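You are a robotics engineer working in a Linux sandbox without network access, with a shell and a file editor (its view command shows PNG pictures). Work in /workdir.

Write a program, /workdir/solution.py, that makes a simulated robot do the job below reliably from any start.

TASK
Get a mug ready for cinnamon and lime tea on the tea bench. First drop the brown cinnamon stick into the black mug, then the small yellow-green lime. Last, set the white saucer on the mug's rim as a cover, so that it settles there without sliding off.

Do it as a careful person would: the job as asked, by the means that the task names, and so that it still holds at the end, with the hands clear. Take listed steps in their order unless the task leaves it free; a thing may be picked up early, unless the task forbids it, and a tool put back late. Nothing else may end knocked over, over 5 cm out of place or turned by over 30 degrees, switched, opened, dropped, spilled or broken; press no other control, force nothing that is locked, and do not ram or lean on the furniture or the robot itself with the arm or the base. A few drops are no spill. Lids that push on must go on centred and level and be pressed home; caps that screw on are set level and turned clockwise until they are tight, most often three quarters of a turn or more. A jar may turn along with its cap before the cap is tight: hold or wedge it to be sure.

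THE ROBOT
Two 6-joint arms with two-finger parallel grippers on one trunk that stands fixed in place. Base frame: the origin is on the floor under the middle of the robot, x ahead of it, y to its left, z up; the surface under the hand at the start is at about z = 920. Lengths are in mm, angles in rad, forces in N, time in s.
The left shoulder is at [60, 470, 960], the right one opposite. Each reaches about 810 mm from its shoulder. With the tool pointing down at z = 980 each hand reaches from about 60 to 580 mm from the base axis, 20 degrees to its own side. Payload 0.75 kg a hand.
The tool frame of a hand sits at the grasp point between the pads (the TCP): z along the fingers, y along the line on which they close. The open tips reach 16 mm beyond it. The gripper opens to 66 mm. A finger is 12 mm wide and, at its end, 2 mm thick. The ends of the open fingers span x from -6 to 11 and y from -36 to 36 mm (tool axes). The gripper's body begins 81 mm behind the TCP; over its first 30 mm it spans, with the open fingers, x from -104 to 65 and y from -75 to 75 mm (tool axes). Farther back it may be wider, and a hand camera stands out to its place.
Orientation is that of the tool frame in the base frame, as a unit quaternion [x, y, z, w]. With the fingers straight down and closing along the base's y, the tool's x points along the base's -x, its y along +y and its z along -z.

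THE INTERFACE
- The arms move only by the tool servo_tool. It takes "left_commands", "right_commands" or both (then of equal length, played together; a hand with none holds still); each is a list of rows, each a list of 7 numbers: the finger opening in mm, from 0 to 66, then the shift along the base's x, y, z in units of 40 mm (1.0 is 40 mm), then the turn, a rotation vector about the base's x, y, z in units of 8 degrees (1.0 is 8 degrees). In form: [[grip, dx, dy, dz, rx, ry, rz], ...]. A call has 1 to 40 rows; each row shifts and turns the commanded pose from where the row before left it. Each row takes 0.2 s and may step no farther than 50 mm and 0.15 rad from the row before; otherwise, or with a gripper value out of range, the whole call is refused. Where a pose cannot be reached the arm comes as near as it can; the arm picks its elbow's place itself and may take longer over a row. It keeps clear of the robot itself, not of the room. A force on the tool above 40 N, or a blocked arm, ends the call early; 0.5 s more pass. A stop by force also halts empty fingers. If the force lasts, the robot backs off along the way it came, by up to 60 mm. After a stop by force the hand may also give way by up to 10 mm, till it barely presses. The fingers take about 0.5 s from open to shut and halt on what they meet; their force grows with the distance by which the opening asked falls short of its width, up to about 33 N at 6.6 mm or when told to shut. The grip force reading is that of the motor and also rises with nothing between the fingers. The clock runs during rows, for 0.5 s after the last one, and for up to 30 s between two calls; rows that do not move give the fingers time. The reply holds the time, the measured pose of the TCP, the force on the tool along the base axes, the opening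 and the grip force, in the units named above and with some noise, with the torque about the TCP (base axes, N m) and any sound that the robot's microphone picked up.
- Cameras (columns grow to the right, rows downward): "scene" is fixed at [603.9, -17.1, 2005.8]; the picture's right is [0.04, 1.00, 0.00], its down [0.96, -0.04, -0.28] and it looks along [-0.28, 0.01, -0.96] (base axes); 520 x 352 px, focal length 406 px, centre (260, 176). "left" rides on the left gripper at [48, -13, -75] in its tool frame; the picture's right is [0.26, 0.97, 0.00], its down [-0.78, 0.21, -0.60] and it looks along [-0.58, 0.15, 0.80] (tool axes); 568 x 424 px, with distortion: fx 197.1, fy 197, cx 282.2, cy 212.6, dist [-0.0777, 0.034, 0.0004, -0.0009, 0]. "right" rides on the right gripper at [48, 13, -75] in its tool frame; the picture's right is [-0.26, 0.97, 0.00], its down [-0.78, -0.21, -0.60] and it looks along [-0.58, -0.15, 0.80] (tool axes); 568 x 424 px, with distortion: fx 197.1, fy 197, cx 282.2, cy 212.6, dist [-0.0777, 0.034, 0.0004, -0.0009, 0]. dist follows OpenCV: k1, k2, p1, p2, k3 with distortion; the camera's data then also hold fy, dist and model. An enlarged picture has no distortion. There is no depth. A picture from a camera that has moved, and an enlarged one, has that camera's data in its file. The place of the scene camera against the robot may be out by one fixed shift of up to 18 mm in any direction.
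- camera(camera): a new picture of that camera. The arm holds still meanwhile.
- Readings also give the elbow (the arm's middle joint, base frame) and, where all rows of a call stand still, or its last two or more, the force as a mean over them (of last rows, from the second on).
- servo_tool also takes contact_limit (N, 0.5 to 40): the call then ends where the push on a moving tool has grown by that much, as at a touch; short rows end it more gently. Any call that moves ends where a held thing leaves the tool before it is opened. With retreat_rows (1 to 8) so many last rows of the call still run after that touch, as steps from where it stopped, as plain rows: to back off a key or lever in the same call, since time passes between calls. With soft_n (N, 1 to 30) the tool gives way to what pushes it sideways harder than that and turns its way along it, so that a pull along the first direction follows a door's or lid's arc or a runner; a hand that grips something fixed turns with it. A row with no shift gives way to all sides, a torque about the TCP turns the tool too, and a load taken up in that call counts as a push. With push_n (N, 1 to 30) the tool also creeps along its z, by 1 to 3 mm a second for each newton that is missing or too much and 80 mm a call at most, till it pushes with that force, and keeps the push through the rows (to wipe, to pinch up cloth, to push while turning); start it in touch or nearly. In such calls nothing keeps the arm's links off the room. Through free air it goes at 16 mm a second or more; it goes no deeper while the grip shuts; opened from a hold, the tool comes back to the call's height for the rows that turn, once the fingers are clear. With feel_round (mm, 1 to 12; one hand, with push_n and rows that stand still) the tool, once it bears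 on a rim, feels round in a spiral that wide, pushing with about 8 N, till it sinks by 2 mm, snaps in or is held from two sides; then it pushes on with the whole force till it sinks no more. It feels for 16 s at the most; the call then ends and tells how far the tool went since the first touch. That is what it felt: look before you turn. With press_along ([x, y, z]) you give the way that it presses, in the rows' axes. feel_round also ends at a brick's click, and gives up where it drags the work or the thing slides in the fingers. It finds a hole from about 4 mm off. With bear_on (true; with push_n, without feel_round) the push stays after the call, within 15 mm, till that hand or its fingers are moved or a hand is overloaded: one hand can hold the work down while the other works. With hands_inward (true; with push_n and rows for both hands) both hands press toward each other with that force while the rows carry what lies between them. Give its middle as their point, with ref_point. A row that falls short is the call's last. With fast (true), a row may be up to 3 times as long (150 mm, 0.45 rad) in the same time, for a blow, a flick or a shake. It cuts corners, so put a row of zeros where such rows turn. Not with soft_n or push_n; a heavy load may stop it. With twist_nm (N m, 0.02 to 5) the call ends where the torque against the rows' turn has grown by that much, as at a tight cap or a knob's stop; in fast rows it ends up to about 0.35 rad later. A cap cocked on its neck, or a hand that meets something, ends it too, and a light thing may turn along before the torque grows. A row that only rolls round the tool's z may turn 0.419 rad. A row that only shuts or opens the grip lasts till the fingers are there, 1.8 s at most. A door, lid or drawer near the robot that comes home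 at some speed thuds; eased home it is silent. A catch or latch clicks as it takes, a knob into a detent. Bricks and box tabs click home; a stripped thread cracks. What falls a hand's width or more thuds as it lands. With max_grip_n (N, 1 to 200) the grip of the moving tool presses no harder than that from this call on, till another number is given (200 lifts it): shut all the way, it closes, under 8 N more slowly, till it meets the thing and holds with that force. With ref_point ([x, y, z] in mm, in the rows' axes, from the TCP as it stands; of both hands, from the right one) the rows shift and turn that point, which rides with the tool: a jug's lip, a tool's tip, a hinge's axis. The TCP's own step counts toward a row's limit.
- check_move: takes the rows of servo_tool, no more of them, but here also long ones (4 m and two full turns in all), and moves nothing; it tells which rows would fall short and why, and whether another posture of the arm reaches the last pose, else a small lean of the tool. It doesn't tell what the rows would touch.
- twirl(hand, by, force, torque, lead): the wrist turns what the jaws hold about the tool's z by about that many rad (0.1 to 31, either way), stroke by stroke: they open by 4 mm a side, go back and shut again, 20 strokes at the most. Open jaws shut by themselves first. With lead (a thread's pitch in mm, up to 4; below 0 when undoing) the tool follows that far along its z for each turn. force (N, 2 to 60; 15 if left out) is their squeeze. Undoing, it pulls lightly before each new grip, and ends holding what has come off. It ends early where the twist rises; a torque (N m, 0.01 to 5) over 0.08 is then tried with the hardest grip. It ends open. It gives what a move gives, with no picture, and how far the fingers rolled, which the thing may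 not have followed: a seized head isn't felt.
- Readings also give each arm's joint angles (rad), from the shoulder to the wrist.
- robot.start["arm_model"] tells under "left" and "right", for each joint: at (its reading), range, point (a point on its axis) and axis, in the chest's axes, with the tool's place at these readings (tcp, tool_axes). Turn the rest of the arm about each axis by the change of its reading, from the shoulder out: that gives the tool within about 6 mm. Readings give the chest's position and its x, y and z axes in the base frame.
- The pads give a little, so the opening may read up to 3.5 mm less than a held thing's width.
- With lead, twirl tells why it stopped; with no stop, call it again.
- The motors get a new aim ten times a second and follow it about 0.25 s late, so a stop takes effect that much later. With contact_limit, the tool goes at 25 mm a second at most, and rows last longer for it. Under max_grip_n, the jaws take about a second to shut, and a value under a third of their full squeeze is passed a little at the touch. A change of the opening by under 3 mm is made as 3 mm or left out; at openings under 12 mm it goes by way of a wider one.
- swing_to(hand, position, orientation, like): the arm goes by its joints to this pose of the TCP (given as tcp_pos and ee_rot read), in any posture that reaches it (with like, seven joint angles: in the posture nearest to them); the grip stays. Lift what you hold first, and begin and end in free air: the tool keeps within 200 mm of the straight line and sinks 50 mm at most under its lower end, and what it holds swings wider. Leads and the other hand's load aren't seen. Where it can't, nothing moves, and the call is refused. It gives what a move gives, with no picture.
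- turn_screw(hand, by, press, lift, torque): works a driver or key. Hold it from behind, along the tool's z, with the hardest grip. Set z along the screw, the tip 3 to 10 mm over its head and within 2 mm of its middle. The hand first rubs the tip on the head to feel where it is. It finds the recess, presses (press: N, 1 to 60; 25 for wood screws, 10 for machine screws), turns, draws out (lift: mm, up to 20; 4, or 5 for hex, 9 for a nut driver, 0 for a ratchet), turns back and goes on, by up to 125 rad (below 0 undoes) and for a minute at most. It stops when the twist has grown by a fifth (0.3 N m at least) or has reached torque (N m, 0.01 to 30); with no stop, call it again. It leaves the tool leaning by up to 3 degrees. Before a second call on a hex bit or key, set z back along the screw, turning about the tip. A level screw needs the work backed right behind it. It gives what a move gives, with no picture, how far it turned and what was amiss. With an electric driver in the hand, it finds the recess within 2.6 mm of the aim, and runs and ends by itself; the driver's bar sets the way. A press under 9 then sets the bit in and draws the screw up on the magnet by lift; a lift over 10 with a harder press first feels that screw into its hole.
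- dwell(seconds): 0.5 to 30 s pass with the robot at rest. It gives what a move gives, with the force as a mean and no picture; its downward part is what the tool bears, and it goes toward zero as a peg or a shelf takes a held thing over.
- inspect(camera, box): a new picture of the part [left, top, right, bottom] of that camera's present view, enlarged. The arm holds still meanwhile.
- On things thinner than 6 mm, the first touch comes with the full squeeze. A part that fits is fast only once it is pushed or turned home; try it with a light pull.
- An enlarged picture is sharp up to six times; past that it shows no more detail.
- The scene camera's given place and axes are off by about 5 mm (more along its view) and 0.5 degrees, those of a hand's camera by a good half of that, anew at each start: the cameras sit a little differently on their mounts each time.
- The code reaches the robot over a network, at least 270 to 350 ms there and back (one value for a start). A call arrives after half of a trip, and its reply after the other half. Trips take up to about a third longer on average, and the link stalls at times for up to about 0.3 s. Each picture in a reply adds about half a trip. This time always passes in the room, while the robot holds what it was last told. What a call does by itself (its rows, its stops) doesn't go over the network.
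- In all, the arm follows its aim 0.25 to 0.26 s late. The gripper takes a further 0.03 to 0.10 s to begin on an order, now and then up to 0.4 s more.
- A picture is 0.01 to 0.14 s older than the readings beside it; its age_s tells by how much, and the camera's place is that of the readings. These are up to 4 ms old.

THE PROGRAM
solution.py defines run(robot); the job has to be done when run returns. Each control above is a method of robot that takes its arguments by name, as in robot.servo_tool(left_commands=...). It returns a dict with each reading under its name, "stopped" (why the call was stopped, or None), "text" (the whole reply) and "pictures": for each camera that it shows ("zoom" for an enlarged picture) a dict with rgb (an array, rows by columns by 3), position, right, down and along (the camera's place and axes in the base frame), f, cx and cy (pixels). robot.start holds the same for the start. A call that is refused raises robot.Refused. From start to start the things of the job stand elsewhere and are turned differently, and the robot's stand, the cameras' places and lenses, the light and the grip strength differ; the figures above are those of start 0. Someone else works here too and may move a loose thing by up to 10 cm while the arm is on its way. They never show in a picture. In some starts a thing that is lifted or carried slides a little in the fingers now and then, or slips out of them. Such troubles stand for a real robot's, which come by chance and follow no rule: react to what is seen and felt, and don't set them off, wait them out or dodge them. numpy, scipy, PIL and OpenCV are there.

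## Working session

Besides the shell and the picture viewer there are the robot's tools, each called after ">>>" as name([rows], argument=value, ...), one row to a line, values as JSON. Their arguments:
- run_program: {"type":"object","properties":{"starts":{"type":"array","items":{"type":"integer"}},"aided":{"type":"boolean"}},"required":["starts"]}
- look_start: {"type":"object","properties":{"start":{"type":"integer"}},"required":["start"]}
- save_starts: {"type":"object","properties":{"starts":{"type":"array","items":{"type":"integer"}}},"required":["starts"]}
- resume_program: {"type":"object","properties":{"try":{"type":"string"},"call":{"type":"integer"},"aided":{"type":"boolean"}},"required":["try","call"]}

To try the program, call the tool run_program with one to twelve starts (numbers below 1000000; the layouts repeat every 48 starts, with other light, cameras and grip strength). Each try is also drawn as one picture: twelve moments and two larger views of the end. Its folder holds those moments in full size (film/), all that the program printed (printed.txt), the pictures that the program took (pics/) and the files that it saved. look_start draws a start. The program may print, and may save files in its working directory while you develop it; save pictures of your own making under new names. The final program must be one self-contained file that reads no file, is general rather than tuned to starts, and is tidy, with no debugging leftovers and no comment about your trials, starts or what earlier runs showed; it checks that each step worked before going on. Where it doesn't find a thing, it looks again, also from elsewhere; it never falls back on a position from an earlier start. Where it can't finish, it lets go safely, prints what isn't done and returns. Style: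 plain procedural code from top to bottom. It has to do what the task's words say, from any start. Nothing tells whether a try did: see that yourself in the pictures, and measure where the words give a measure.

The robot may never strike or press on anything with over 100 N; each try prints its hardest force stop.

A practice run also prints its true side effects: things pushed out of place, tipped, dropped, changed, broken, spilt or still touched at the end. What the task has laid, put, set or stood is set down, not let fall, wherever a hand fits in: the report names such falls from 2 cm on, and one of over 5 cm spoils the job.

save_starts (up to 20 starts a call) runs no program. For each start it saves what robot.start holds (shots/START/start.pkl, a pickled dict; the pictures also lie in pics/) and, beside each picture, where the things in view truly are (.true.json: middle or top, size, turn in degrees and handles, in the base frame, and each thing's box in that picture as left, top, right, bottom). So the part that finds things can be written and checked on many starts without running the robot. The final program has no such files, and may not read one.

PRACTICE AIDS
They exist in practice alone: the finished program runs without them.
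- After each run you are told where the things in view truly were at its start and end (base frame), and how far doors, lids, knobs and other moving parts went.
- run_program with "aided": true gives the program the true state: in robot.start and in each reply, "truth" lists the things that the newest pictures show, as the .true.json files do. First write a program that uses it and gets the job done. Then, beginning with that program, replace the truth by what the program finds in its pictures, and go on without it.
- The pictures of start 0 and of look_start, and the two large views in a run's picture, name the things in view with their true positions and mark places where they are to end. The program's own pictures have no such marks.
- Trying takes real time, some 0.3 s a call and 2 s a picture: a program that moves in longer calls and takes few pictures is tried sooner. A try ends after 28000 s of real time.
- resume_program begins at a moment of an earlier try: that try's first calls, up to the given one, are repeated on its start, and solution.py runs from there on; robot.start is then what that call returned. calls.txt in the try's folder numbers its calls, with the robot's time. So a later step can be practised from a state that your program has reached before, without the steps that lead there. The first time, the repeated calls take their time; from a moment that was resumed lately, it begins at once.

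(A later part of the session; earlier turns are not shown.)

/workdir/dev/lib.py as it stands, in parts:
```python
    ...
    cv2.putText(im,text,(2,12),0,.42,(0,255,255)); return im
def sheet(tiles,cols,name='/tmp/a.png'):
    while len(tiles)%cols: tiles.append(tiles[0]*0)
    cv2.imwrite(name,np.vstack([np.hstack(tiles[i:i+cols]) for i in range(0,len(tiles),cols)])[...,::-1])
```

>>> run_program(starts=[32,33,34,35,36,37,38,39,40,41])

```text
start 32: the program ran to its end; ended at 247 s after 140 calls; force stops 0; side effects: none; picture: runs/022_start32/film.png
truly, at the start (base frame, mm): cinnamon stick middle [323.0, -123.0, 926.0], turned -87.0 degrees; mug middle [520.0, 61.0, 969.0], turned -90.0 degrees; lime middle [393.0, 199.0, 939.0], turned -72.0 degrees; saucer middle [625.0, 187.0, 928.0], turned 88.0 degrees; tea glass middle [560.0, -280.0, 966.0], turned 150.0 degrees; water glass middle [560.0, -680.0, 978.0], turned 0.0 degrees; serving tray middle [645.0, -500.0, 930.0], turned 0.0 degrees
truly, at the end (base frame, mm): mug middle [520.0, 61.0, 969.0], turned -90.0 degrees; saucer middle [521.0, 81.0, 1024.0], turned 72.0 degrees; water glass middle [560.0, -680.0, 978.0], turned 0.0 degrees; gas knob middle [587.0, 710.0, 962.0], turned to 0.0 degrees (shut 0.0, open 160.0); serving tray middle [645.0, -500.0, 930.0], turned 0.0 degrees; coffee pot middle [643.0, 488.0, 972.0], turned -65.0 degrees
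truly, parts that move: gas knob turns from 0 (shut) to 160 (open) degrees: 0 at the start, 0 to 0 on the way, 0 at the end; coffee plunger slides from 0 (shut) to 12 (open) mm: -0 at the start, -0 to -0 on the way, -0 at the end; sugar plunger slides from 0 (shut) to 12 (open) mm: -0 at the start, -0 to -0 on the way, -0 at the end; coffee plate dial turns from 0 (shut) to 160 (open) degrees: 0 at the start, 0 to 0 on the way, 0 at the end
Done: the cinnamon stick and the lime are in the mug, and the saucer covers it.

start 33: the program ran to its end; ended at 324 s after 174 calls; force stops 0; side effects: none; picture: runs/022_start33/film.png
truly, at the start (base frame, mm): cinnamon stick middle [493.0, -176.0, 926.0], turned 96.0 degrees; mug middle [616.0, 84.0, 969.0], turned 157.0 degrees; lime middle [304.0, 130.0, 939.0], turned 102.0 degrees; saucer middle [521.0, 266.0, 928.0], turned 91.0 degrees; tea glass middle [560.0, -280.0, 966.0], turned 150.0 degrees; water glass middle [560.0, -680.0, 978.0], turned 0.0 degrees; serving tray middle [645.0, -500.0, 930.0], turned 0.0 degrees; coffee pot middle [643.0, 488.0, 972.0], turned -65.0 degrees; gas knob middle [587.0, 710.0, 962.0], turned to 0.0 degrees (shut 0.0, open 160.0)
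truly, at the end (base frame, mm): cinnamon stick middle [658.0, 87.0, 966.0], turned -159.0 degrees; mug middle [616.0, 84.0, 969.0], turned 157.0 degrees; saucer middle [632.0, 78.0, 1024.0], turned 77.0 degrees; tea glass middle [560.0, -280.0, 966.0], turned 150.0 degrees; water glass middle [560.0, -680.0, 978.0], turned 0.0 degrees; gas knob middle [587.0, 710.0, 962.0], turned to 0.0 degrees (shut 0.0, open 160.0); serving tray middle [645.0, -500.0, 930.0], turned 0.0 degrees; coffee pot middle [643.0, 488.0, 972.0], turned -65.0 degrees
truly, parts that move: gas knob turns from 0 (shut) to 160 (open) degrees: 0 at the start, 0 to 0 on the way, 0 at the end; mill crank turns from 0 (shut) to 360 (open) degrees: -0 at the start, -0 to -0 on the way, -0 at the end; coffee plate dial turns from 0 (shut) to 160 (open) degrees: 0 at the start, 0 to 0 on the way, 0 at the end; tea plunger slides from 0 (shut) to 12 (open) mm: -0 at the start, -0 to -0 on the way, -0 at the end; spoons drawer slides from 0 (shut) to 336 (open) mm: 0 at the start, 0 to 0 on the way, 0 at the end; sugar plunger slides from 0 (shut) to 12 (open) mm: -0 at the start, -0 to -0 on the way, -0 at the end; coffee plunger slides from 0 (shut) to 12 (open) mm: -0 at the start, -0 to -0 on the way, -0 at the end
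Done: the cinnamon stick and the lime are in the mug, and the saucer covers it.

start 34: the program ran to its end; ended at 249 s after 143 calls; force stops 0; side effects: none; picture: runs/022_start34/film.png
truly, at the start (base frame, mm): cinnamon stick middle [503.0, -46.0, 926.0], turned -48.0 degrees; mug middle [609.0, 79.0, 969.0], turned -164.0 degrees; lime middle [313.0, 212.0, 939.0], turned -100.0 degrees; saucer middle [590.0, 220.0, 928.0], turned -172.0 degrees; tea glass middle [610.0, -280.0, 966.0], turned 150.0 degrees; water glass middle [610.0, -680.0, 978.0], turned 0.0 degrees
truly, at the end (base frame, mm): cinnamon stick middle [627.0, 57.0, 966.0], turned 24.0 degrees; mug middle [609.0, 79.0, 969.0], turned -164.0 degrees; saucer middle [627.0, 85.0, 1024.0], turned 179.0 degrees; tea glass middle [610.0, -280.0, 966.0], turned 150.0 degrees; water glass middle [610.0, -680.0, 978.0], turned 0.0 degrees
truly, parts that move: spoons drawer slides from 0 (shut) to 336 (open) mm: 0 at the start, 0 to 0 on the way, 0 at the end; sugar plunger slides from 0 (shut) to 12 (open) mm: -0 at the start, -0 to -0 on the way, -0 at the end; tokens drawer slides from 0 (shut) to 336 (open) mm: 0 at the start, 0 to 0 on the way, 0 at the end; coffee plunger slides from 0 (shut) to 12 (open) mm: -0 at the start, -0 to -0 on the way, -0 at the end; tea plunger slides from 0 (shut) to 12 (open) mm: -0 at the start, -0 to -0 on the way, -0 at the end; coffee plate dial turns from 0 (shut) to 160 (open) degrees: 0 at the start, 0 to 0 on the way, 0 at the end
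Done: the cinnamon stick and the lime are in the mug, and the saucer covers it.

start 35: the program ran to its end; ended at 321 s after 180 calls; force stops 0; side effects: none; picture: runs/022_start35/film.png
truly, at the start (base frame, mm): cinnamon stick middle [485.0, -85.0, 926.0], turned 148.0 degrees; mug middle [619.0, 114.0, 969.0], turned 169.0 degrees; lime middle [434.0, 189.0, 939.0], turned 11.0 degrees; saucer middle [529.0, 281.0, 928.0], turned 91.0 degrees; tea glass middle [560.0, -280.0, 966.0], turned 150.0 degrees; water glass middle [560.0, -680.0, 978.0], turned 0.0 degrees; serving tray middle [645.0, -500.0, 930.0], turned 0.0 degrees
truly, at the end (base frame, mm): cinnamon stick middle [616.0, 91.0, 966.0], turned 140.0 degrees; mug middle [619.0, 114.0, 969.0], turned 169.0 degrees; saucer middle [638.0, 110.0, 1024.0], turned 79.0 degrees; tea glass middle [560.0, -280.0, 966.0], turned 150.0 degrees; water glass middle [560.0, -680.0, 978.0], turned 0.0 degrees; serving tray middle [645.0, -500.0, 930.0], turned 0.0 degrees; coffee pot middle [643.0, 488.0, 972.0], turned -65.0 degrees
truly, parts that move: sugar plunger slides from 0 (shut) to 12 (open) mm: -0 at the start, -0 to -0 on the way, -0 at the end; coffee plunger slides from 0 (shut) to 12 (open) mm: -0 at the start, -0 to -0 on the way, -0 at the end; tea plunger slides from 0 (shut) to 12 (open) mm: -0 at the start, -0 to -0 on the way, -0 at the end; coffee plate dial turns from 0 (shut) to 160 (open) degrees: 0 at the start, 0 to 0 on the way, 0 at the end; gas knob turns from 0 (shut) to 160 (open) degrees: 0 at the start, 0 to 0 on the way, 0 at the end
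the left hand was stopped: stopped in row 22 (left hand): the held thing left the tool; the commanded pose is now the measured one
Done: the cinnamon stick and the lime are in the mug, and the saucer covers it.

start 36: the program ran to its end; ended at 259 s after 149 calls; force stops 0; side effects: none; picture: runs/022_start36/film.png
truly, at the start (base frame, mm): cinnamon stick middle [494.0, -219.0, 926.0], turned -69.0 degrees; mug middle [553.0, 42.0, 969.0], turned -171.0 degrees; lime middle [396.0, 239.0, 939.0], turned 15.0 degrees; saucer middle [536.0, 219.0, 928.0], turned 134.0 degrees; tea glass middle [560.0, -330.0, 966.0], turned 150.0 degrees; water glass middle [560.0, -730.0, 978.0], turned 0.0 degrees; serving tray middle [645.0, -550.0, 930.0], turned 0.0 degrees
truly, at the end (base frame, mm): mug middle [553.0, 42.0, 969.0], turned -171.0 degrees; saucer middle [569.0, 43.0, 1024.0], turned 119.0 degrees; tea glass middle [560.0, -330.0, 966.0], turned 150.0 degrees; water glass middle [560.0, -730.0, 978.0], turned 0.0 degrees; coffee pot middle [643.0, 438.0, 972.0], turned -65.0 degrees; serving tray middle [645.0, -550.0, 930.0], turned 0.0 degrees
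truly, parts that move: tokens drawer slides from 0 (shut) to 336 (open) mm: 0 at the start, 0 to 0 on the way, 0 at the end; tea plunger slides from 0 (shut) to 12 (open) mm: -0 at the start, -0 to -0 on the way, -0 at the end; sugar plunger slides from 0 (shut) to 12 (open) mm: -0 at the start, -0 to -0 on the way, -0 at the end; mill crank turns from 0 (shut) to 360 (open) degrees: -0 at the start, -0 to -0 on the way, -0 at the end; spoons drawer slides from 0 (shut) to 336 (open) mm: 0 at the start, 0 to 0 on the way, 0 at the end; coffee plunger slides from 0 (shut) to 12 (open) mm: -0 at the start, -0 to -0 on the way, -0 at the end; coffee plate dial turns from 0 (shut) to 160 (open) degrees: 0 at the start, 0 to 0 on the way, 0 at the end; gas knob turns from 0 (shut) to 160 (open) degrees: 0 at the start, 0 to 0 on the way, 0 at the end
Done: the cinnamon stick and the lime are in the mug, and the saucer covers it.

start 37: the program ran to its end; ended at 318 s after 184 calls; force stops 0; side effects: none; picture: runs/022_start37/film.png
truly, at the start (base frame, mm): cinnamon stick middle [327.0, -133.0, 926.0], turned -92.0 degrees; mug middle [603.0, -84.0, 969.0], turned 85.0 degrees; lime middle [300.0, -1.0, 939.0], turned 82.0 degrees; saucer middle [536.0, 97.0, 928.0], turned -72.0 degrees; tea glass middle [560.0, -480.0, 966.0], turned 150.0 degrees; gas knob middle [587.0, 510.0, 962.0], turned to 0.0 degrees (shut 0.0, open 160.0); spark button middle [595.0, 630.0, 964.0], slid to -0.0 (shut 0.0, open 4.0); sponge middle [555.0, 702.0, 934.0]; coffee pot middle [648.0, -365.0, 978.0], turned -85.0 degrees; steel jug middle [693.0, -506.0, 980.0], turned -160.0 degrees
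truly, at the end (base frame, mm): mug middle [603.0, -84.0, 969.0], turned 85.0 degrees; saucer middle [601.0, -103.0, 1024.0], turned -97.0 degrees; tea glass middle [560.0, -480.0, 966.0], turned 150.0 degrees; gas knob middle [587.0, 510.0, 962.0], turned to 0.0 degrees (shut 0.0, open 160.0); sponge middle [555.0, 702.0, 934.0]
truly, parts that move: gas knob turns from 0 (shut) to 160 (open) degrees: 0 at the start, 0 to 0 on the way, 0 at the end; spark button slides from 0 (shut) to 4 (open) mm: -0 at the start, -0 to -0 on the way, -0 at the end; coffee plunger slides from 0 (shut) to 12 (open) mm: -0 at the start, -0 to -0 on the way, -0 at the end; coffee plate dial turns from 0 (shut) to 160 (open) degrees: 0 at the start, 0 to 0 on the way, 0 at the end
Done: the cinnamon stick and the lime are in the mug, and the saucer covers it.

start 38: the program ran to its end; ended at 253 s after 143 calls; force stops 0; side effects: none; picture: runs/022_start38/film.png
truly, at the start (base frame, mm): cinnamon stick middle [327.0, -121.0, 926.0], turned 23.0 degrees; mug middle [573.0, -4.0, 969.0], turned -145.0 degrees; lime middle [304.0, 73.0, 939.0], turned -13.0 degrees; saucer middle [539.0, 148.0, 928.0], turned -30.0 degrees; tea glass middle [560.0, -380.0, 966.0], turned 150.0 degrees; gas knob middle [587.0, 610.0, 962.0], turned to 0.0 degrees (shut 0.0, open 160.0); coffee pot middle [643.0, 388.0, 972.0], turned -65.0 degrees; serving tray middle [645.0, -600.0, 930.0], turned 0.0 degrees; tokens drawer middle [428.0, -330.0, 764.0], slid to 0.0 (shut 0.0, open 336.0); water glass middle [560.0, -780.0, 978.0], turned 0.0 degrees
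truly, at the end (base frame, mm): cinnamon stick middle [607.0, -9.0, 966.0], turned 53.0 degrees; mug middle [573.0, -4.0, 969.0], turned -145.0 degrees; saucer middle [587.0, 8.0, 1024.0], turned -40.0 degrees; tea glass middle [560.0, -380.0, 966.0], turned 150.0 degrees; gas knob middle [587.0, 610.0, 962.0], turned to 0.0 degrees (shut 0.0, open 160.0); coffee pot middle [643.0, 388.0, 972.0], turned -65.0 degrees
truly, parts that move: gas knob turns from 0 (shut) to 160 (open) degrees: 0 at the start, 0 to 0 on the way, 0 at the end; tokens drawer slides from 0 (shut) to 336 (open) mm: 0 at the start, 0 to 0 on the way, 0 at the end; spoons drawer slides from 0 (shut) to 336 (open) mm: 0 at the start, 0 to 0 on the way, 0 at the end; coffee plunger slides from 0 (shut) to 12 (open) mm: -0 at the start, -0 to -0 on the way, -0 at the end; sugar plunger slides from 0 (shut) to 12 (open) mm: -0 at the start, -0 to -0 on the way, -0 at the end; coffee plate dial turns from 0 (shut) to 160 (open) degrees: 0 at the start, 0 to 0 on the way, 0 at the end; tea plunger slides from 0 (shut) to 12 (open) mm: -0 at the start, -0 to -0 on the way, -0 at the end
Done: the cinnamon stick and the lime are in the mug, and the saucer covers it.

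start 39: the program ran to its end; ended at 292 s after 168 calls; force stops 0; side effects: none; picture: runs/022_start39/film.png
truly, at the start (base frame, mm): cinnamon stick middle [368.0, -113.0, 926.0], turned 91.0 degrees; mug middle [585.0, 86.0, 969.0], turned -12.0 degrees; lime middle [391.0, 37.0, 939.0], turned -105.0 degrees; saucer middle [536.0, 243.0, 928.0], turned -17.0 degrees; tea glass middle [560.0, -280.0, 966.0], turned 150.0 degrees; water glass middle [560.0, -680.0, 978.0], turned 0.0 degrees; serving tray middle [645.0, -500.0, 930.0], turned 0.0 degrees
truly, at the end (base frame, mm): cinnamon stick middle [588.0, 107.0, 966.0], turned -46.0 degrees; mug middle [585.0, 86.0, 969.0], turned -12.0 degrees; saucer middle [566.0, 89.0, 1024.0], turned -26.0 degrees; tea glass middle [560.0, -280.0, 966.0], turned 150.0 degrees; water glass middle [560.0, -680.0, 978.0], turned 0.0 degrees; serving tray middle [645.0, -500.0, 930.0], turned 0.0 degrees; coffee pot middle [643.0, 488.0, 972.0], turned -65.0 degrees
truly, parts that move: coffee plunger slides from 0 (shut) to 12 (open) mm: -0 at the start, -0 to -0 on the way, -0 at the end; sugar plunger slides from 0 (shut) to 12 (open) mm: -0 at the start, -0 to -0 on the way, -0 at the end; coffee plate dial turns from 0 (shut) to 160 (open) degrees: 0 at the start, 0 to 0 on the way, 0 at the end; tea plunger slides from 0 (shut) to 12 (open) mm: -0 at the start, -0 to -0 on the way, -0 at the end; gas knob turns from 0 (shut) to 160 (open) degrees: 0 at the start, 0 to 0 on the way, 0 at the end
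the saucer is not where it was
Done: the cinnamon stick and the lime are in the mug, and the saucer covers it.

start 40: the program ran to its end; ended at 236 s after 138 calls; force stops 0; side effects: none; picture: runs/022_start40/film.png
truly, at the start (base frame, mm): cinnamon stick middle [499.0, -101.0, 926.0], turned -107.0 degrees; mug middle [565.0, 23.0, 969.0], turned -92.0 degrees; lime middle [463.0, 175.0, 939.0], turned -138.0 degrees; saucer middle [575.0, 200.0, 928.0], turned -177.0 degrees; tea glass middle [610.0, -380.0, 966.0], turned 150.0 degrees
truly, at the end (base frame, mm): cinnamon stick middle [564.0, 31.0, 959.0], turned -14.0 degrees; mug middle [566.0, 23.0, 969.0], turned -92.0 degrees; saucer middle [565.0, 44.0, 1024.0], turned 170.0 degrees; tea glass middle [610.0, -380.0, 966.0], turned 150.0 degrees
truly, parts that move: tokens drawer slides from 0 (shut) to 336 (open) mm: 0 at the start, 0 to 0 on the way, 0 at the end; sugar plunger slides from 0 (shut) to 12 (open) mm: -0 at the start, -0 to -0 on the way, -0 at the end; tea plunger slides from 0 (shut) to 12 (open) mm: -0 at the start, -0 to -0 on the way, -0 at the end; spoons drawer slides from 0 (shut) to 336 (open) mm: 0 at the start, 0 to 0 on the way, 0 at the end; gas knob turns from 0 (shut) to 160 (open) degrees: 0 at the start, 0 to 0 on the way, 0 at the end; coffee plunger slides from 0 (shut) to 12 (open) mm: -0 at the start, -0 to -0 on the way, -0 at the end; coffee plate dial turns from 0 (shut) to 160 (open) degrees: 0 at the start, 0 to 0 on the way, 0 at the end
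Done: the cinnamon stick and the lime are in the mug, and the saucer covers it.

start 41: the program ran to its end; ended at 259 s after 154 calls; force stops 0; side effects: none; picture: runs/022_start41/film.png
truly, at the start (base frame, mm): cinnamon stick middle [354.0, -77.0, 926.0], turned 104.0 degrees; mug middle [578.0, 56.0, 969.0], turned 11.0 degrees; lime middle [308.0, 226.0, 939.0], turned -31.0 degrees; saucer middle [510.0, 230.0, 928.0], turned 50.0 degrees; tea glass middle [560.0, -330.0, 966.0], turned 150.0 degrees; water glass middle [560.0, -730.0, 978.0], turned 0.0 degrees; serving tray middle [645.0, -550.0, 930.0], turned 0.0 degrees
truly, at the end (base frame, mm): mug middle [578.0, 56.0, 969.0], turned 11.0 degrees; saucer middle [559.0, 52.0, 1024.0], turned 47.0 degrees; tea glass middle [560.0, -330.0, 966.0], turned 150.0 degrees; water glass middle [560.0, -730.0, 978.0], turned 0.0 degrees; coffee pot middle [643.0, 438.0, 972.0], turned -65.0 degrees; serving tray middle [645.0, -550.0, 930.0], turned 0.0 degrees
truly, parts that move: gas knob turns from 0 (shut) to 160 (open) degrees: 0 at the start, 0 to 0 on the way, 0 at the end; spoons drawer slides from 0 (shut) to 336 (open) mm: 0 at the start, 0 to 0 on the way, 0 at the end; tokens drawer slides from 0 (shut) to 336 (open) mm: 0 at the start, 0 to 0 on the way, 0 at the end; coffee plunger slides from 0 (shut) to 12 (open) mm: -0 at the start, -0 to -0 on the way, -0 at the end; sugar plunger slides from 0 (shut) to 12 (open) mm: -0 at the start, -0 to -0 on the way, -0 at the end; coffee plate dial turns from 0 (shut) to 160 (open) degrees: 0 at the start, 0 to 0 on the way, 0 at the end; tea plunger slides from 0 (shut) to 12 (open) mm: -0 at the start,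 -0 to -0 on the way, -0 at the end
Done: the cinnamon stick and the lime are in the mug, and the saucer covers it.
```

```bash
cd /workdir; ls runs/022_start35/pics | grep png | tr '\n' ' '; echo; cat runs/022_start35/pics/$(ls runs/022_start35/pics | grep json | tail -1) | head -c 700
```

```text
000_left.png 000_right.png 000_scene.png 003_scene.png 004_zoom.png 005_zoom.png 006_zoom.png 007_zoom.png 008_zoom.png 009_zoom.png 010_zoom.png 017_left.png 020_left.png 046_scene.png 047_zoom.png 048_zoom.png 049_zoom.png 050_zoom.png 051_zoom.png 052_zoom.png 053_zoom.png 059_left.png 064_left.png 086_left.png 088_left.png 099_left.png 102_scene.png 103_zoom.png 104_zoom.png 105_zoom.png 106_zoom.png 107_zoom.png 108_zoom.png 109_zoom.png 116_left.png 118_left.png 139_left.png 141_left.png 149_left.png 152_zoom.png 153_scene.png 154_zoom.png 155_zoom.png 156_zoom.png 157_zoom.png 158_zoom.png 159_zoom.png 160_zoom.png 161_zoom.png 166_left.png 169_left.png 173_left.png 184_left.png 188_zoom.png 189_zoom.png 190_left.png 194_zoom.png 195_left.png 201_zoom.png 202_left.png 204_zoom.png 211_zoom.png 
{"position": [591.1, -133.4, 2022.6], "right": [0.3037, 0.9528, 0.0], "down": [0.9213, -0.2937, -0.2551], "along": [-0.243, 0.0775, -0.9669], "f": 1833.0, "cx": -222.7, "cy": -272.1, "age_s": 0.032}
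```

View /workdir/runs/022_start35/film.png

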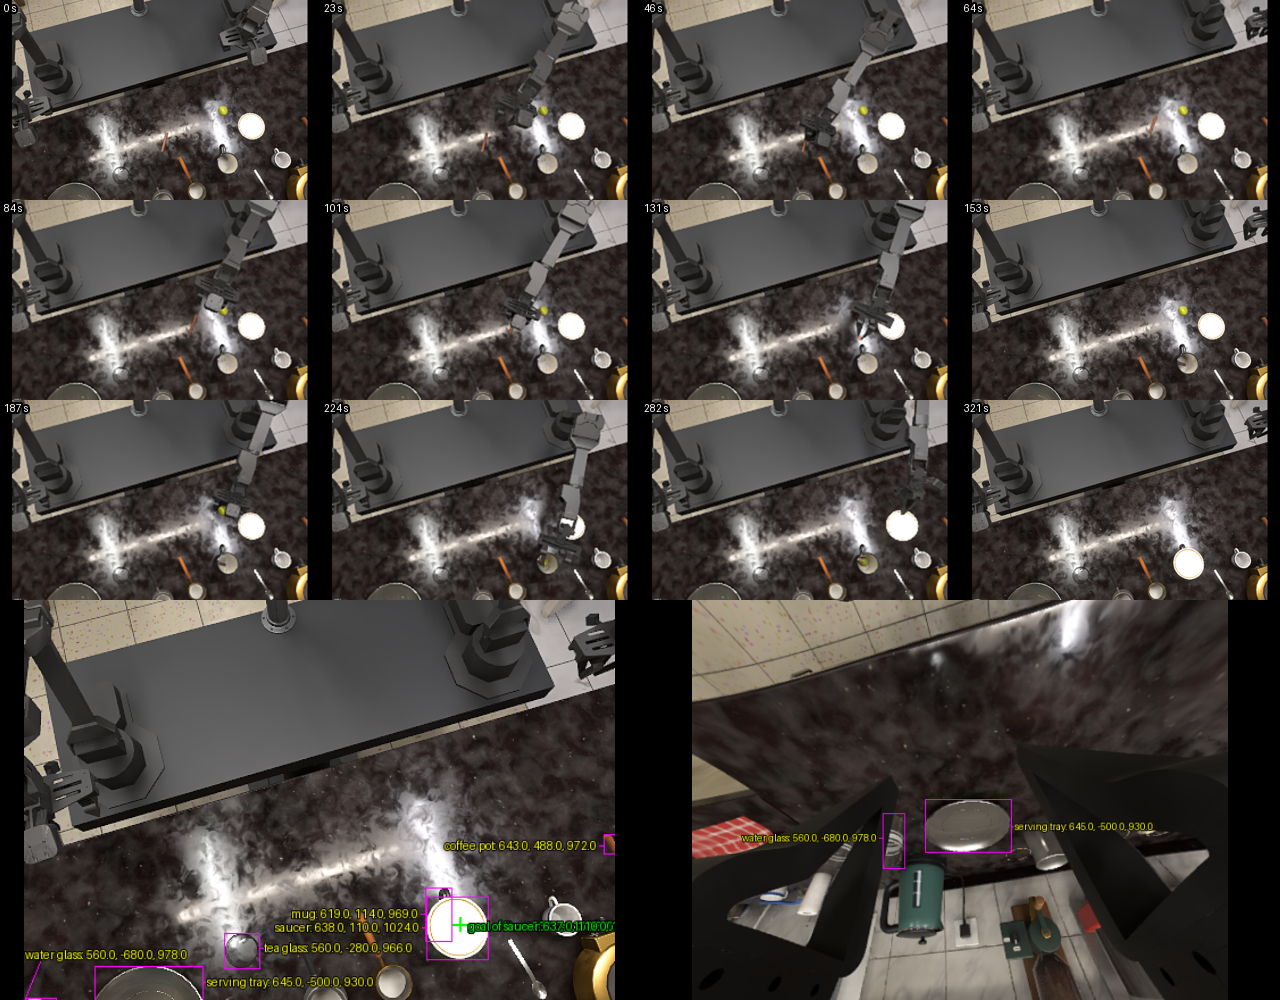

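```bash
cd /workdir; cat > dev/verify.py <<'E'
import glob,sys,cv2,numpy as np,re,json
T=[]
for r in sorted(glob.glob('/workdir/runs/'+sys.argv[1]+'*')):
    F=sorted(glob.glob(r+'/pics/*.png')); z=[f.endswith('zoom.png') for f in F]
    k=max(i for i in range(1,len(F)-2) if z[i] and z[i+1] and not z[i-1] and not z[i+2] and not F[i-1].endswith('scene.png'))
    out=[]
    for f,half in ((F[k],.36),(F[-1],.5)):
        im=cv2.imread(f); h,w=im.shape[:2]; s=int(h*half); im=cv2.resize(im[h//2-s:h//2+s,w//2-s:w//2+s],(210,210),interpolation=cv2.INTER_AREA)
        cv2.putText(im,r.split('start')[1],(3,16),0,.6,(0,255,255),2); out.append(im)
    T.append(np.hstack(out))
while len(T)%3: T.append(T[0]*0)
cv2.imwrite('/tmp/a.png',np.vstack([np.hstack(T[i:i+3]) for i in range(0,len(T),3)]))
E
python dev/verify.py 022; python - <<'E'
import numpy as np
D={32:(520,61,-90,521,81),33:(616,84,157,632,78),34:(609,79,-164,627,85),35:(619,114,169,638,110),36:(553,42,-171,569,43),37:(603,-84,85,601,-103),38:(573,-4,-145,587,8),39:(585,86,-12,566,89),40:(566,23,-92,565,44),41:(578,56,11,559,52)}
print({k:round(float(np.hypot(x-18*np.cos(np.radians(a))-u,y-18*np.sin(np.radians(a))-v)),1) for k,(x,y,a,u,v) in D.items()})
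E
```

```text
{32: 2.2, 33: 1.2, 34: 1.3, 35: 1.4, 36: 2.5, 37: 1.2, 38: 1.8, 39: 1.6, 40: 3.4, 41: 1.4}
```

View /tmp/a.png

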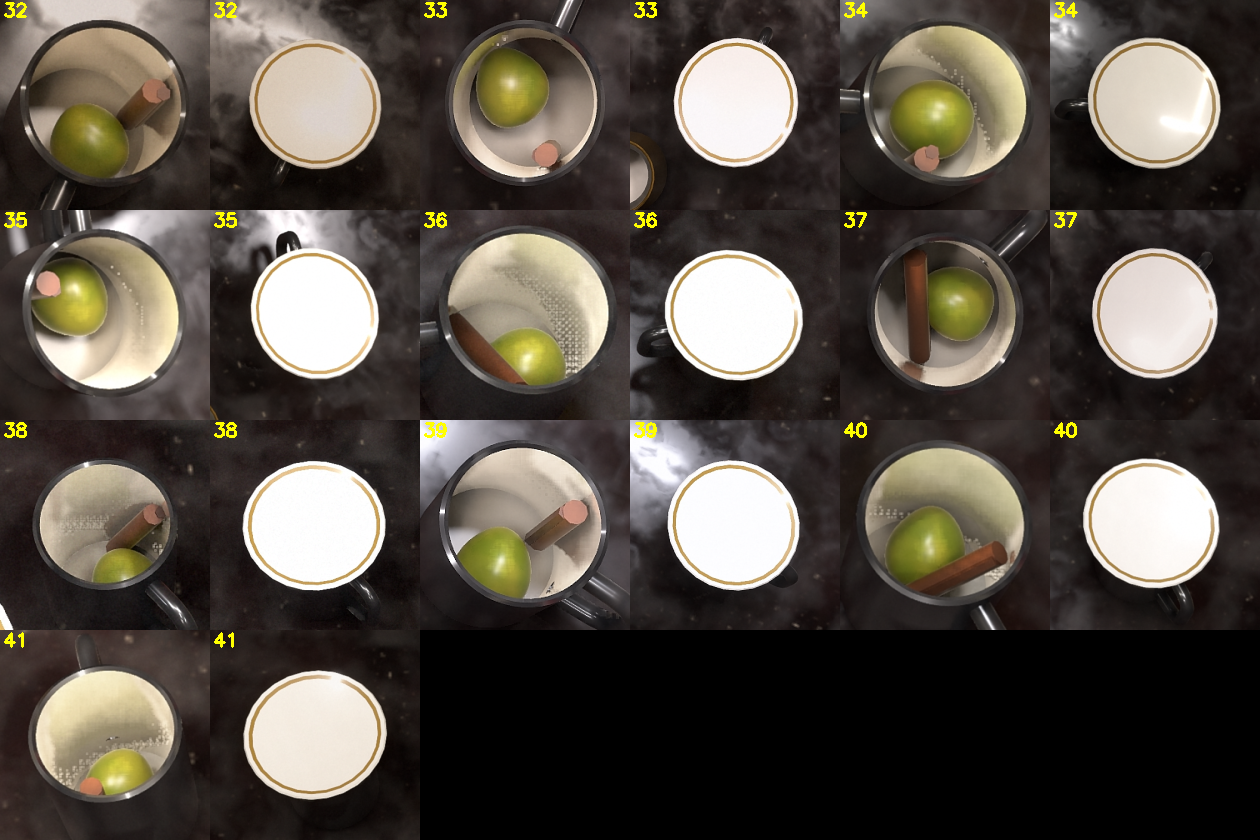

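>>> run_program(starts=[42,43,44,45,46,47])

```text
start 42: the program ran to its end; ended at 280 s after 159 calls; force stops 0; side effects: none; picture: runs/023_start42/film.png
truly, at the start (base frame, mm): cinnamon stick middle [395.0, -9.0, 926.0], turned 144.0 degrees; mug middle [519.0, 9.0, 969.0], turned 67.0 degrees; lime middle [347.0, 164.0, 939.0], turned 52.0 degrees; saucer middle [519.0, 188.0, 928.0], turned -154.0 degrees; tea glass middle [560.0, -380.0, 966.0], turned 150.0 degrees; gas knob middle [587.0, 610.0, 962.0], turned to 0.0 degrees (shut 0.0, open 160.0); coffee pot middle [643.0, 388.0, 972.0], turned -65.0 degrees; serving tray middle [645.0, -600.0, 930.0], turned 0.0 degrees
truly, at the end (base frame, mm): cinnamon stick middle [531.0, -18.0, 964.0], turned 58.0 degrees; mug middle [519.0, 9.0, 969.0], turned 67.0 degrees; saucer middle [510.0, -8.0, 1024.0], turned 176.0 degrees; tea glass middle [560.0, -380.0, 966.0], turned 150.0 degrees; gas knob middle [587.0, 610.0, 962.0], turned to 0.0 degrees (shut 0.0, open 160.0); coffee pot middle [643.0, 388.0, 972.0], turned -65.0 degrees
truly, parts that move: gas knob turns from 0 (shut) to 160 (open) degrees: 0 at the start, 0 to 0 on the way, 0 at the end; coffee plate dial turns from 0 (shut) to 160 (open) degrees: 0 at the start, 0 to 0 on the way, 0 at the end; coffee plunger slides from 0 (shut) to 12 (open) mm: -0 at the start, -0 to -0 on the way, -0 at the end; tea plunger slides from 0 (shut) to 12 (open) mm: -0 at the start, -0 to -0 on the way, -0 at the end; sugar plunger slides from 0 (shut) to 12 (open) mm: -0 at the start, -0 to -0 on the way, -0 at the end
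the saucer is not where it was
Done: the cinnamon stick and the lime are in the mug, and the saucer covers it.

start 43: the program ran to its end; ended at 240 s after 137 calls; force stops 0; side effects: none; picture: runs/023_start43/film.png
truly, at the start (base frame, mm): cinnamon stick middle [419.0, -44.0, 926.0], turned -130.0 degrees; mug middle [612.0, 29.0, 969.0], turned 9.0 degrees; lime middle [353.0, 135.0, 939.0], turned -115.0 degrees; saucer middle [608.0, 224.0, 928.0], turned -95.0 degrees; tea glass middle [610.0, -330.0, 966.0], turned 150.0 degrees; water glass middle [610.0, -730.0, 978.0], turned 0.0 degrees
truly, at the end (base frame, mm): cinnamon stick middle [606.0, 2.0, 966.0], turned 61.0 degrees; mug middle [612.0, 29.0, 969.0], turned 7.0 degrees; saucer middle [591.0, 25.0, 1024.0], turned -114.0 degrees; tea glass middle [610.0, -330.0, 966.0], turned 150.0 degrees
truly, parts that move: tokens drawer slides from 0 (shut) to 336 (open) mm: 0 at the start, 0 to 0 on the way, 0 at the end; spoons drawer slides from 0 (shut) to 336 (open) mm: 0 at the start, 0 to 0 on the way, 0 at the end; sugar plunger slides from 0 (shut) to 12 (open) mm: -0 at the start, -0 to -0 on the way, -0 at the end; coffee plunger slides from 0 (shut) to 12 (open) mm: -0 at the start, -0 to -0 on the way, -0 at the end; coffee plate dial turns from 0 (shut) to 160 (open) degrees: 0 at the start, 0 to 0 on the way, 0 at the end; tea plunger slides from 0 (shut) to 12 (open) mm: -0 at the start, -0 to -0 on the way, -0 at the end; gas knob turns from 0 (shut) to 160 (open) degrees: 0 at the start, 0 to 0 on the way, 0 at the end
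Done: the cinnamon stick and the lime are in the mug, and the saucer covers it.

start 44: the program ran to its end; ended at 279 s after 155 calls; force stops 0; side effects: none; picture: runs/023_start44/film.png
truly, at the start (base frame, mm): cinnamon stick middle [362.0, -67.0, 926.0], turned -121.0 degrees; mug middle [520.0, 61.0, 969.0], turned -90.0 degrees; lime middle [377.0, 86.0, 939.0], turned 33.0 degrees; saucer middle [520.0, 195.0, 928.0], turned -173.0 degrees; tea glass middle [560.0, -280.0, 966.0], turned 150.0 degrees; water glass middle [560.0, -680.0, 978.0], turned 0.0 degrees; serving tray middle [645.0, -500.0, 930.0], turned 0.0 degrees
truly, at the end (base frame, mm): mug middle [520.0, 61.0, 969.0], turned -90.0 degrees; saucer middle [520.0, 80.0, 1024.0], turned 169.0 degrees; tea glass middle [560.0, -280.0, 966.0], turned 150.0 degrees; water glass middle [560.0, -680.0, 978.0], turned 0.0 degrees; serving tray middle [645.0, -500.0, 930.0], turned 0.0 degrees; coffee pot middle [643.0, 488.0, 972.0], turned -65.0 degrees
truly, parts that move: coffee plate dial turns from 0 (shut) to 160 (open) degrees: 0 at the start, 0 to 0 on the way, 0 at the end; coffee plunger slides from 0 (shut) to 12 (open) mm: -0 at the start, -0 to -0 on the way, -0 at the end; gas knob turns from 0 (shut) to 160 (open) degrees: 0 at the start, 0 to 0 on the way, 0 at the end; sugar plunger slides from 0 (shut) to 12 (open) mm: -0 at the start, -0 to -0 on the way, -0 at the end; tea plunger slides from 0 (shut) to 12 (open) mm: -0 at the start, -0 to -0 on the way, -0 at the end
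the saucer is not where it was
Done: the cinnamon stick and the lime are in the mug, and the saucer covers it.

start 45: the program ran to its end; ended at 245 s after 133 calls; force stops 0; side effects: none; picture: runs/023_start45/film.png
truly, at the start (base frame, mm): cinnamon stick middle [376.0, -236.0, 926.0], turned 114.0 degrees; mug middle [677.0, -150.0, 969.0], turned 92.0 degrees; lime middle [355.0, 11.0, 939.0], turned 46.0 degrees; saucer middle [614.0, -12.0, 928.0], turned 93.0 degrees; gas knob middle [637.0, 460.0, 962.0], turned to 0.0 degrees (shut 0.0, open 160.0); spark button middle [645.0, 580.0, 964.0], slid to -0.0 (shut 0.0, open 4.0); sponge middle [605.0, 652.0, 934.0]
truly, at the end (base frame, mm): mug middle [677.0, -150.0, 969.0], turned 92.0 degrees; lime middle [674.0, -177.0, 942.0], turned 170.0 degrees; saucer middle [677.0, -167.0, 1023.0], turned 79.0 degrees; tea glass middle [610.0, -530.0, 966.0], turned 150.0 degrees; gas knob middle [637.0, 460.0, 962.0], turned to 0.0 degrees (shut 0.0, open 160.0); spark button middle [645.0, 580.0, 964.0], slid to -0.0 (shut 0.0, open 4.0); sponge middle [605.0, 652.0, 934.0]; tokens drawer middle [478.0, -480.0, 764.0], slid to 0.0 (shut 0.0, open 336.0)
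truly, parts that move: gas knob turns from 0 (shut) to 160 (open) degrees: 0 at the start, 0 to 0 on the way, 0 at the end; spark button slides from 0 (shut) to 4 (open) mm: -0 at the start, -0 to -0 on the way, -0 at the end; tokens drawer slides from 0 (shut) to 336 (open) mm: 0 at the start, 0 to 0 on the way, 0 at the end; spoons drawer slides from 0 (shut) to 336 (open) mm: 0 at the start, 0 to 0 on the way, 0 at the end; coffee plate dial turns from 0 (shut) to 160 (open) degrees: 0 at the start, 0 to 0 on the way, 0 at the end; coffee plunger slides from 0 (shut) to 12 (open) mm: -0 at the start, -0 to -0 on the way, -0 at the end; sugar plunger slides from 0 (shut) to 12 (open) mm: -0 at the start, -0 to -0 on the way, -0 at the end
Done: the cinnamon stick and the lime are in the mug, and the saucer covers it.

start 46: the program ran to its end; ended at 253 s after 133 calls; force stops 0; side effects: none; picture: runs/023_start46/film.png
truly, at the start (base frame, mm): cinnamon stick middle [285.0, -136.0, 926.0], turned 135.0 degrees; mug middle [583.0, 32.0, 969.0], turned -8.0 degrees; lime middle [393.0, -18.0, 939.0], turned -72.0 degrees; saucer middle [569.0, 153.0, 928.0], turned 83.0 degrees; tea glass middle [560.0, -330.0, 966.0], turned 150.0 degrees; gas knob middle [587.0, 660.0, 962.0], turned to 0.0 degrees (shut 0.0, open 160.0); water glass middle [560.0, -730.0, 978.0], turned 0.0 degrees; coffee pot middle [643.0, 438.0, 972.0], turned -65.0 degrees; serving tray middle [645.0, -550.0, 930.0], turned 0.0 degrees
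truly, at the end (base frame, mm): mug middle [583.0, 32.0, 969.0], turned -8.0 degrees; saucer middle [564.0, 35.0, 1024.0], turned 72.0 degrees; tea glass middle [560.0, -330.0, 966.0], turned 150.0 degrees; gas knob middle [587.0, 660.0, 962.0], turned to 0.0 degrees (shut 0.0, open 160.0); coffee pot middle [643.0, 438.0, 972.0], turned -65.0 degrees; serving tray middle [645.0, -550.0, 930.0], turned 0.0 degrees
truly, parts that move: gas knob turns from 0 (shut) to 160 (open) degrees: 0 at the start, 0 to 0 on the way, 0 at the end; coffee plate dial turns from 0 (shut) to 160 (open) degrees: 0 at the start, 0 to 0 on the way, 0 at the end; coffee plunger slides from 0 (shut) to 12 (open) mm: -0 at the start, -0 to -0 on the way, -0 at the end; sugar plunger slides from 0 (shut) to 12 (open) mm: -0 at the start, -0 to -0 on the way, -0 at the end; tea plunger slides from 0 (shut) to 12 (open) mm: -0 at the start, -0 to -0 on the way, -0 at the end
Done: the cinnamon stick and the lime are in the mug, and the saucer covers it.

start 47: the program ran to its end; ended at 343 s after 192 calls; force stops 0; side effects: none; picture: runs/023_start47/film.png
truly, at the start (base frame, mm): cinnamon stick middle [410.0, -210.0, 926.0], turned 150.0 degrees; mug middle [649.0, 51.0, 969.0], turned -14.0 degrees; lime middle [443.0, -10.0, 939.0], turned 150.0 degrees; saucer middle [562.0, 194.0, 928.0], turned 104.0 degrees; tea glass middle [560.0, -380.0, 966.0], turned 150.0 degrees; gas knob middle [587.0, 610.0, 962.0], turned to 0.0 degrees (shut 0.0, open 160.0); coffee pot middle [643.0, 388.0, 972.0], turned -65.0 degrees; spark button middle [595.0, 730.0, 964.0], slid to -0.0 (shut 0.0, open 4.0); serving tray middle [645.0, -600.0, 930.0],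 turned 0.0 degrees
truly, at the end (base frame, mm): cinnamon stick middle [639.0, 61.0, 963.0], turned 73.0 degrees; mug middle [649.0, 51.0, 969.0], turned -14.0 degrees; saucer middle [633.0, 56.0, 1024.0], turned 101.0 degrees; tea glass middle [560.0, -380.0, 966.0], turned 150.0 degrees; coffee pot middle [643.0, 388.0, 972.0], turned -65.0 degrees
truly, parts that move: gas knob turns from 0 (shut) to 160 (open) degrees: 0 at the start, 0 to 0 on the way, 0 at the end; spark button slides from 0 (shut) to 4 (open) mm: -0 at the start, -0 to -0 on the way, -0 at the end; tea plunger slides from 0 (shut) to 12 (open) mm: -0 at the start, -0 to -0 on the way, -0 at the end; sugar plunger slides from 0 (shut) to 12 (open) mm: -0 at the start, -0 to -0 on the way, -0 at the end; mill crank turns from 0 (shut) to 360 (open) degrees: -0 at the start, -0 to -0 on the way, -0 at the end; coffee plunger slides from 0 (shut) to 12 (open) mm: -0 at the start, -0 to -0 on the way, -0 at the end; coffee plate dial turns from 0 (shut) to 160 (open) degrees: 0 at the start, 0 to 0 on the way, 0 at the end
Done: the cinnamon stick and the lime are in the mug, and the saucer covers it.
```

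```bash
cd /workdir; python dev/verify.py 023; cmp solution.py dev/v4_plain.py && echo same
```

```text
same
```

View /tmp/a.png

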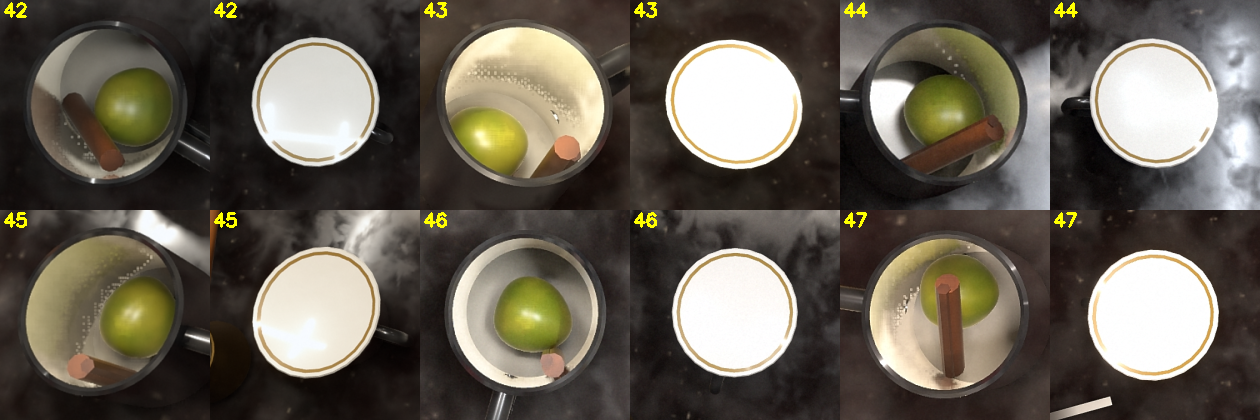

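```bash
cd /workdir && cmp solution.py dev/v4_plain.py && echo "same as tested build" && wc -l solution.py && python -c "import ast;ast.parse(open('solution.py').read());print('parses')" && grep -nE "truth|open\(|pickle|imwrite|imread|\.save\(|np\.load|DEBUG|debug" solution.py; grep -niE "#.*(start [0-9]|trial|earlier run|tried)" solution.py; ls -d tries/* runs/* 2>/dev/null | tail -20
```

```text
same as tested build
941 solution.py
parses
runs/018_start99
runs/019_start9
runs/020_start9
runs/021_start9
runs/022_start32
runs/022_start33
runs/022_start34
runs/022_start35
runs/022_start36
runs/022_start37
runs/022_start38
runs/022_start39
runs/022_start40
runs/022_start41
runs/023_start42
runs/023_start43
runs/023_start44
runs/023_start45
runs/023_start46
runs/023_start47
```

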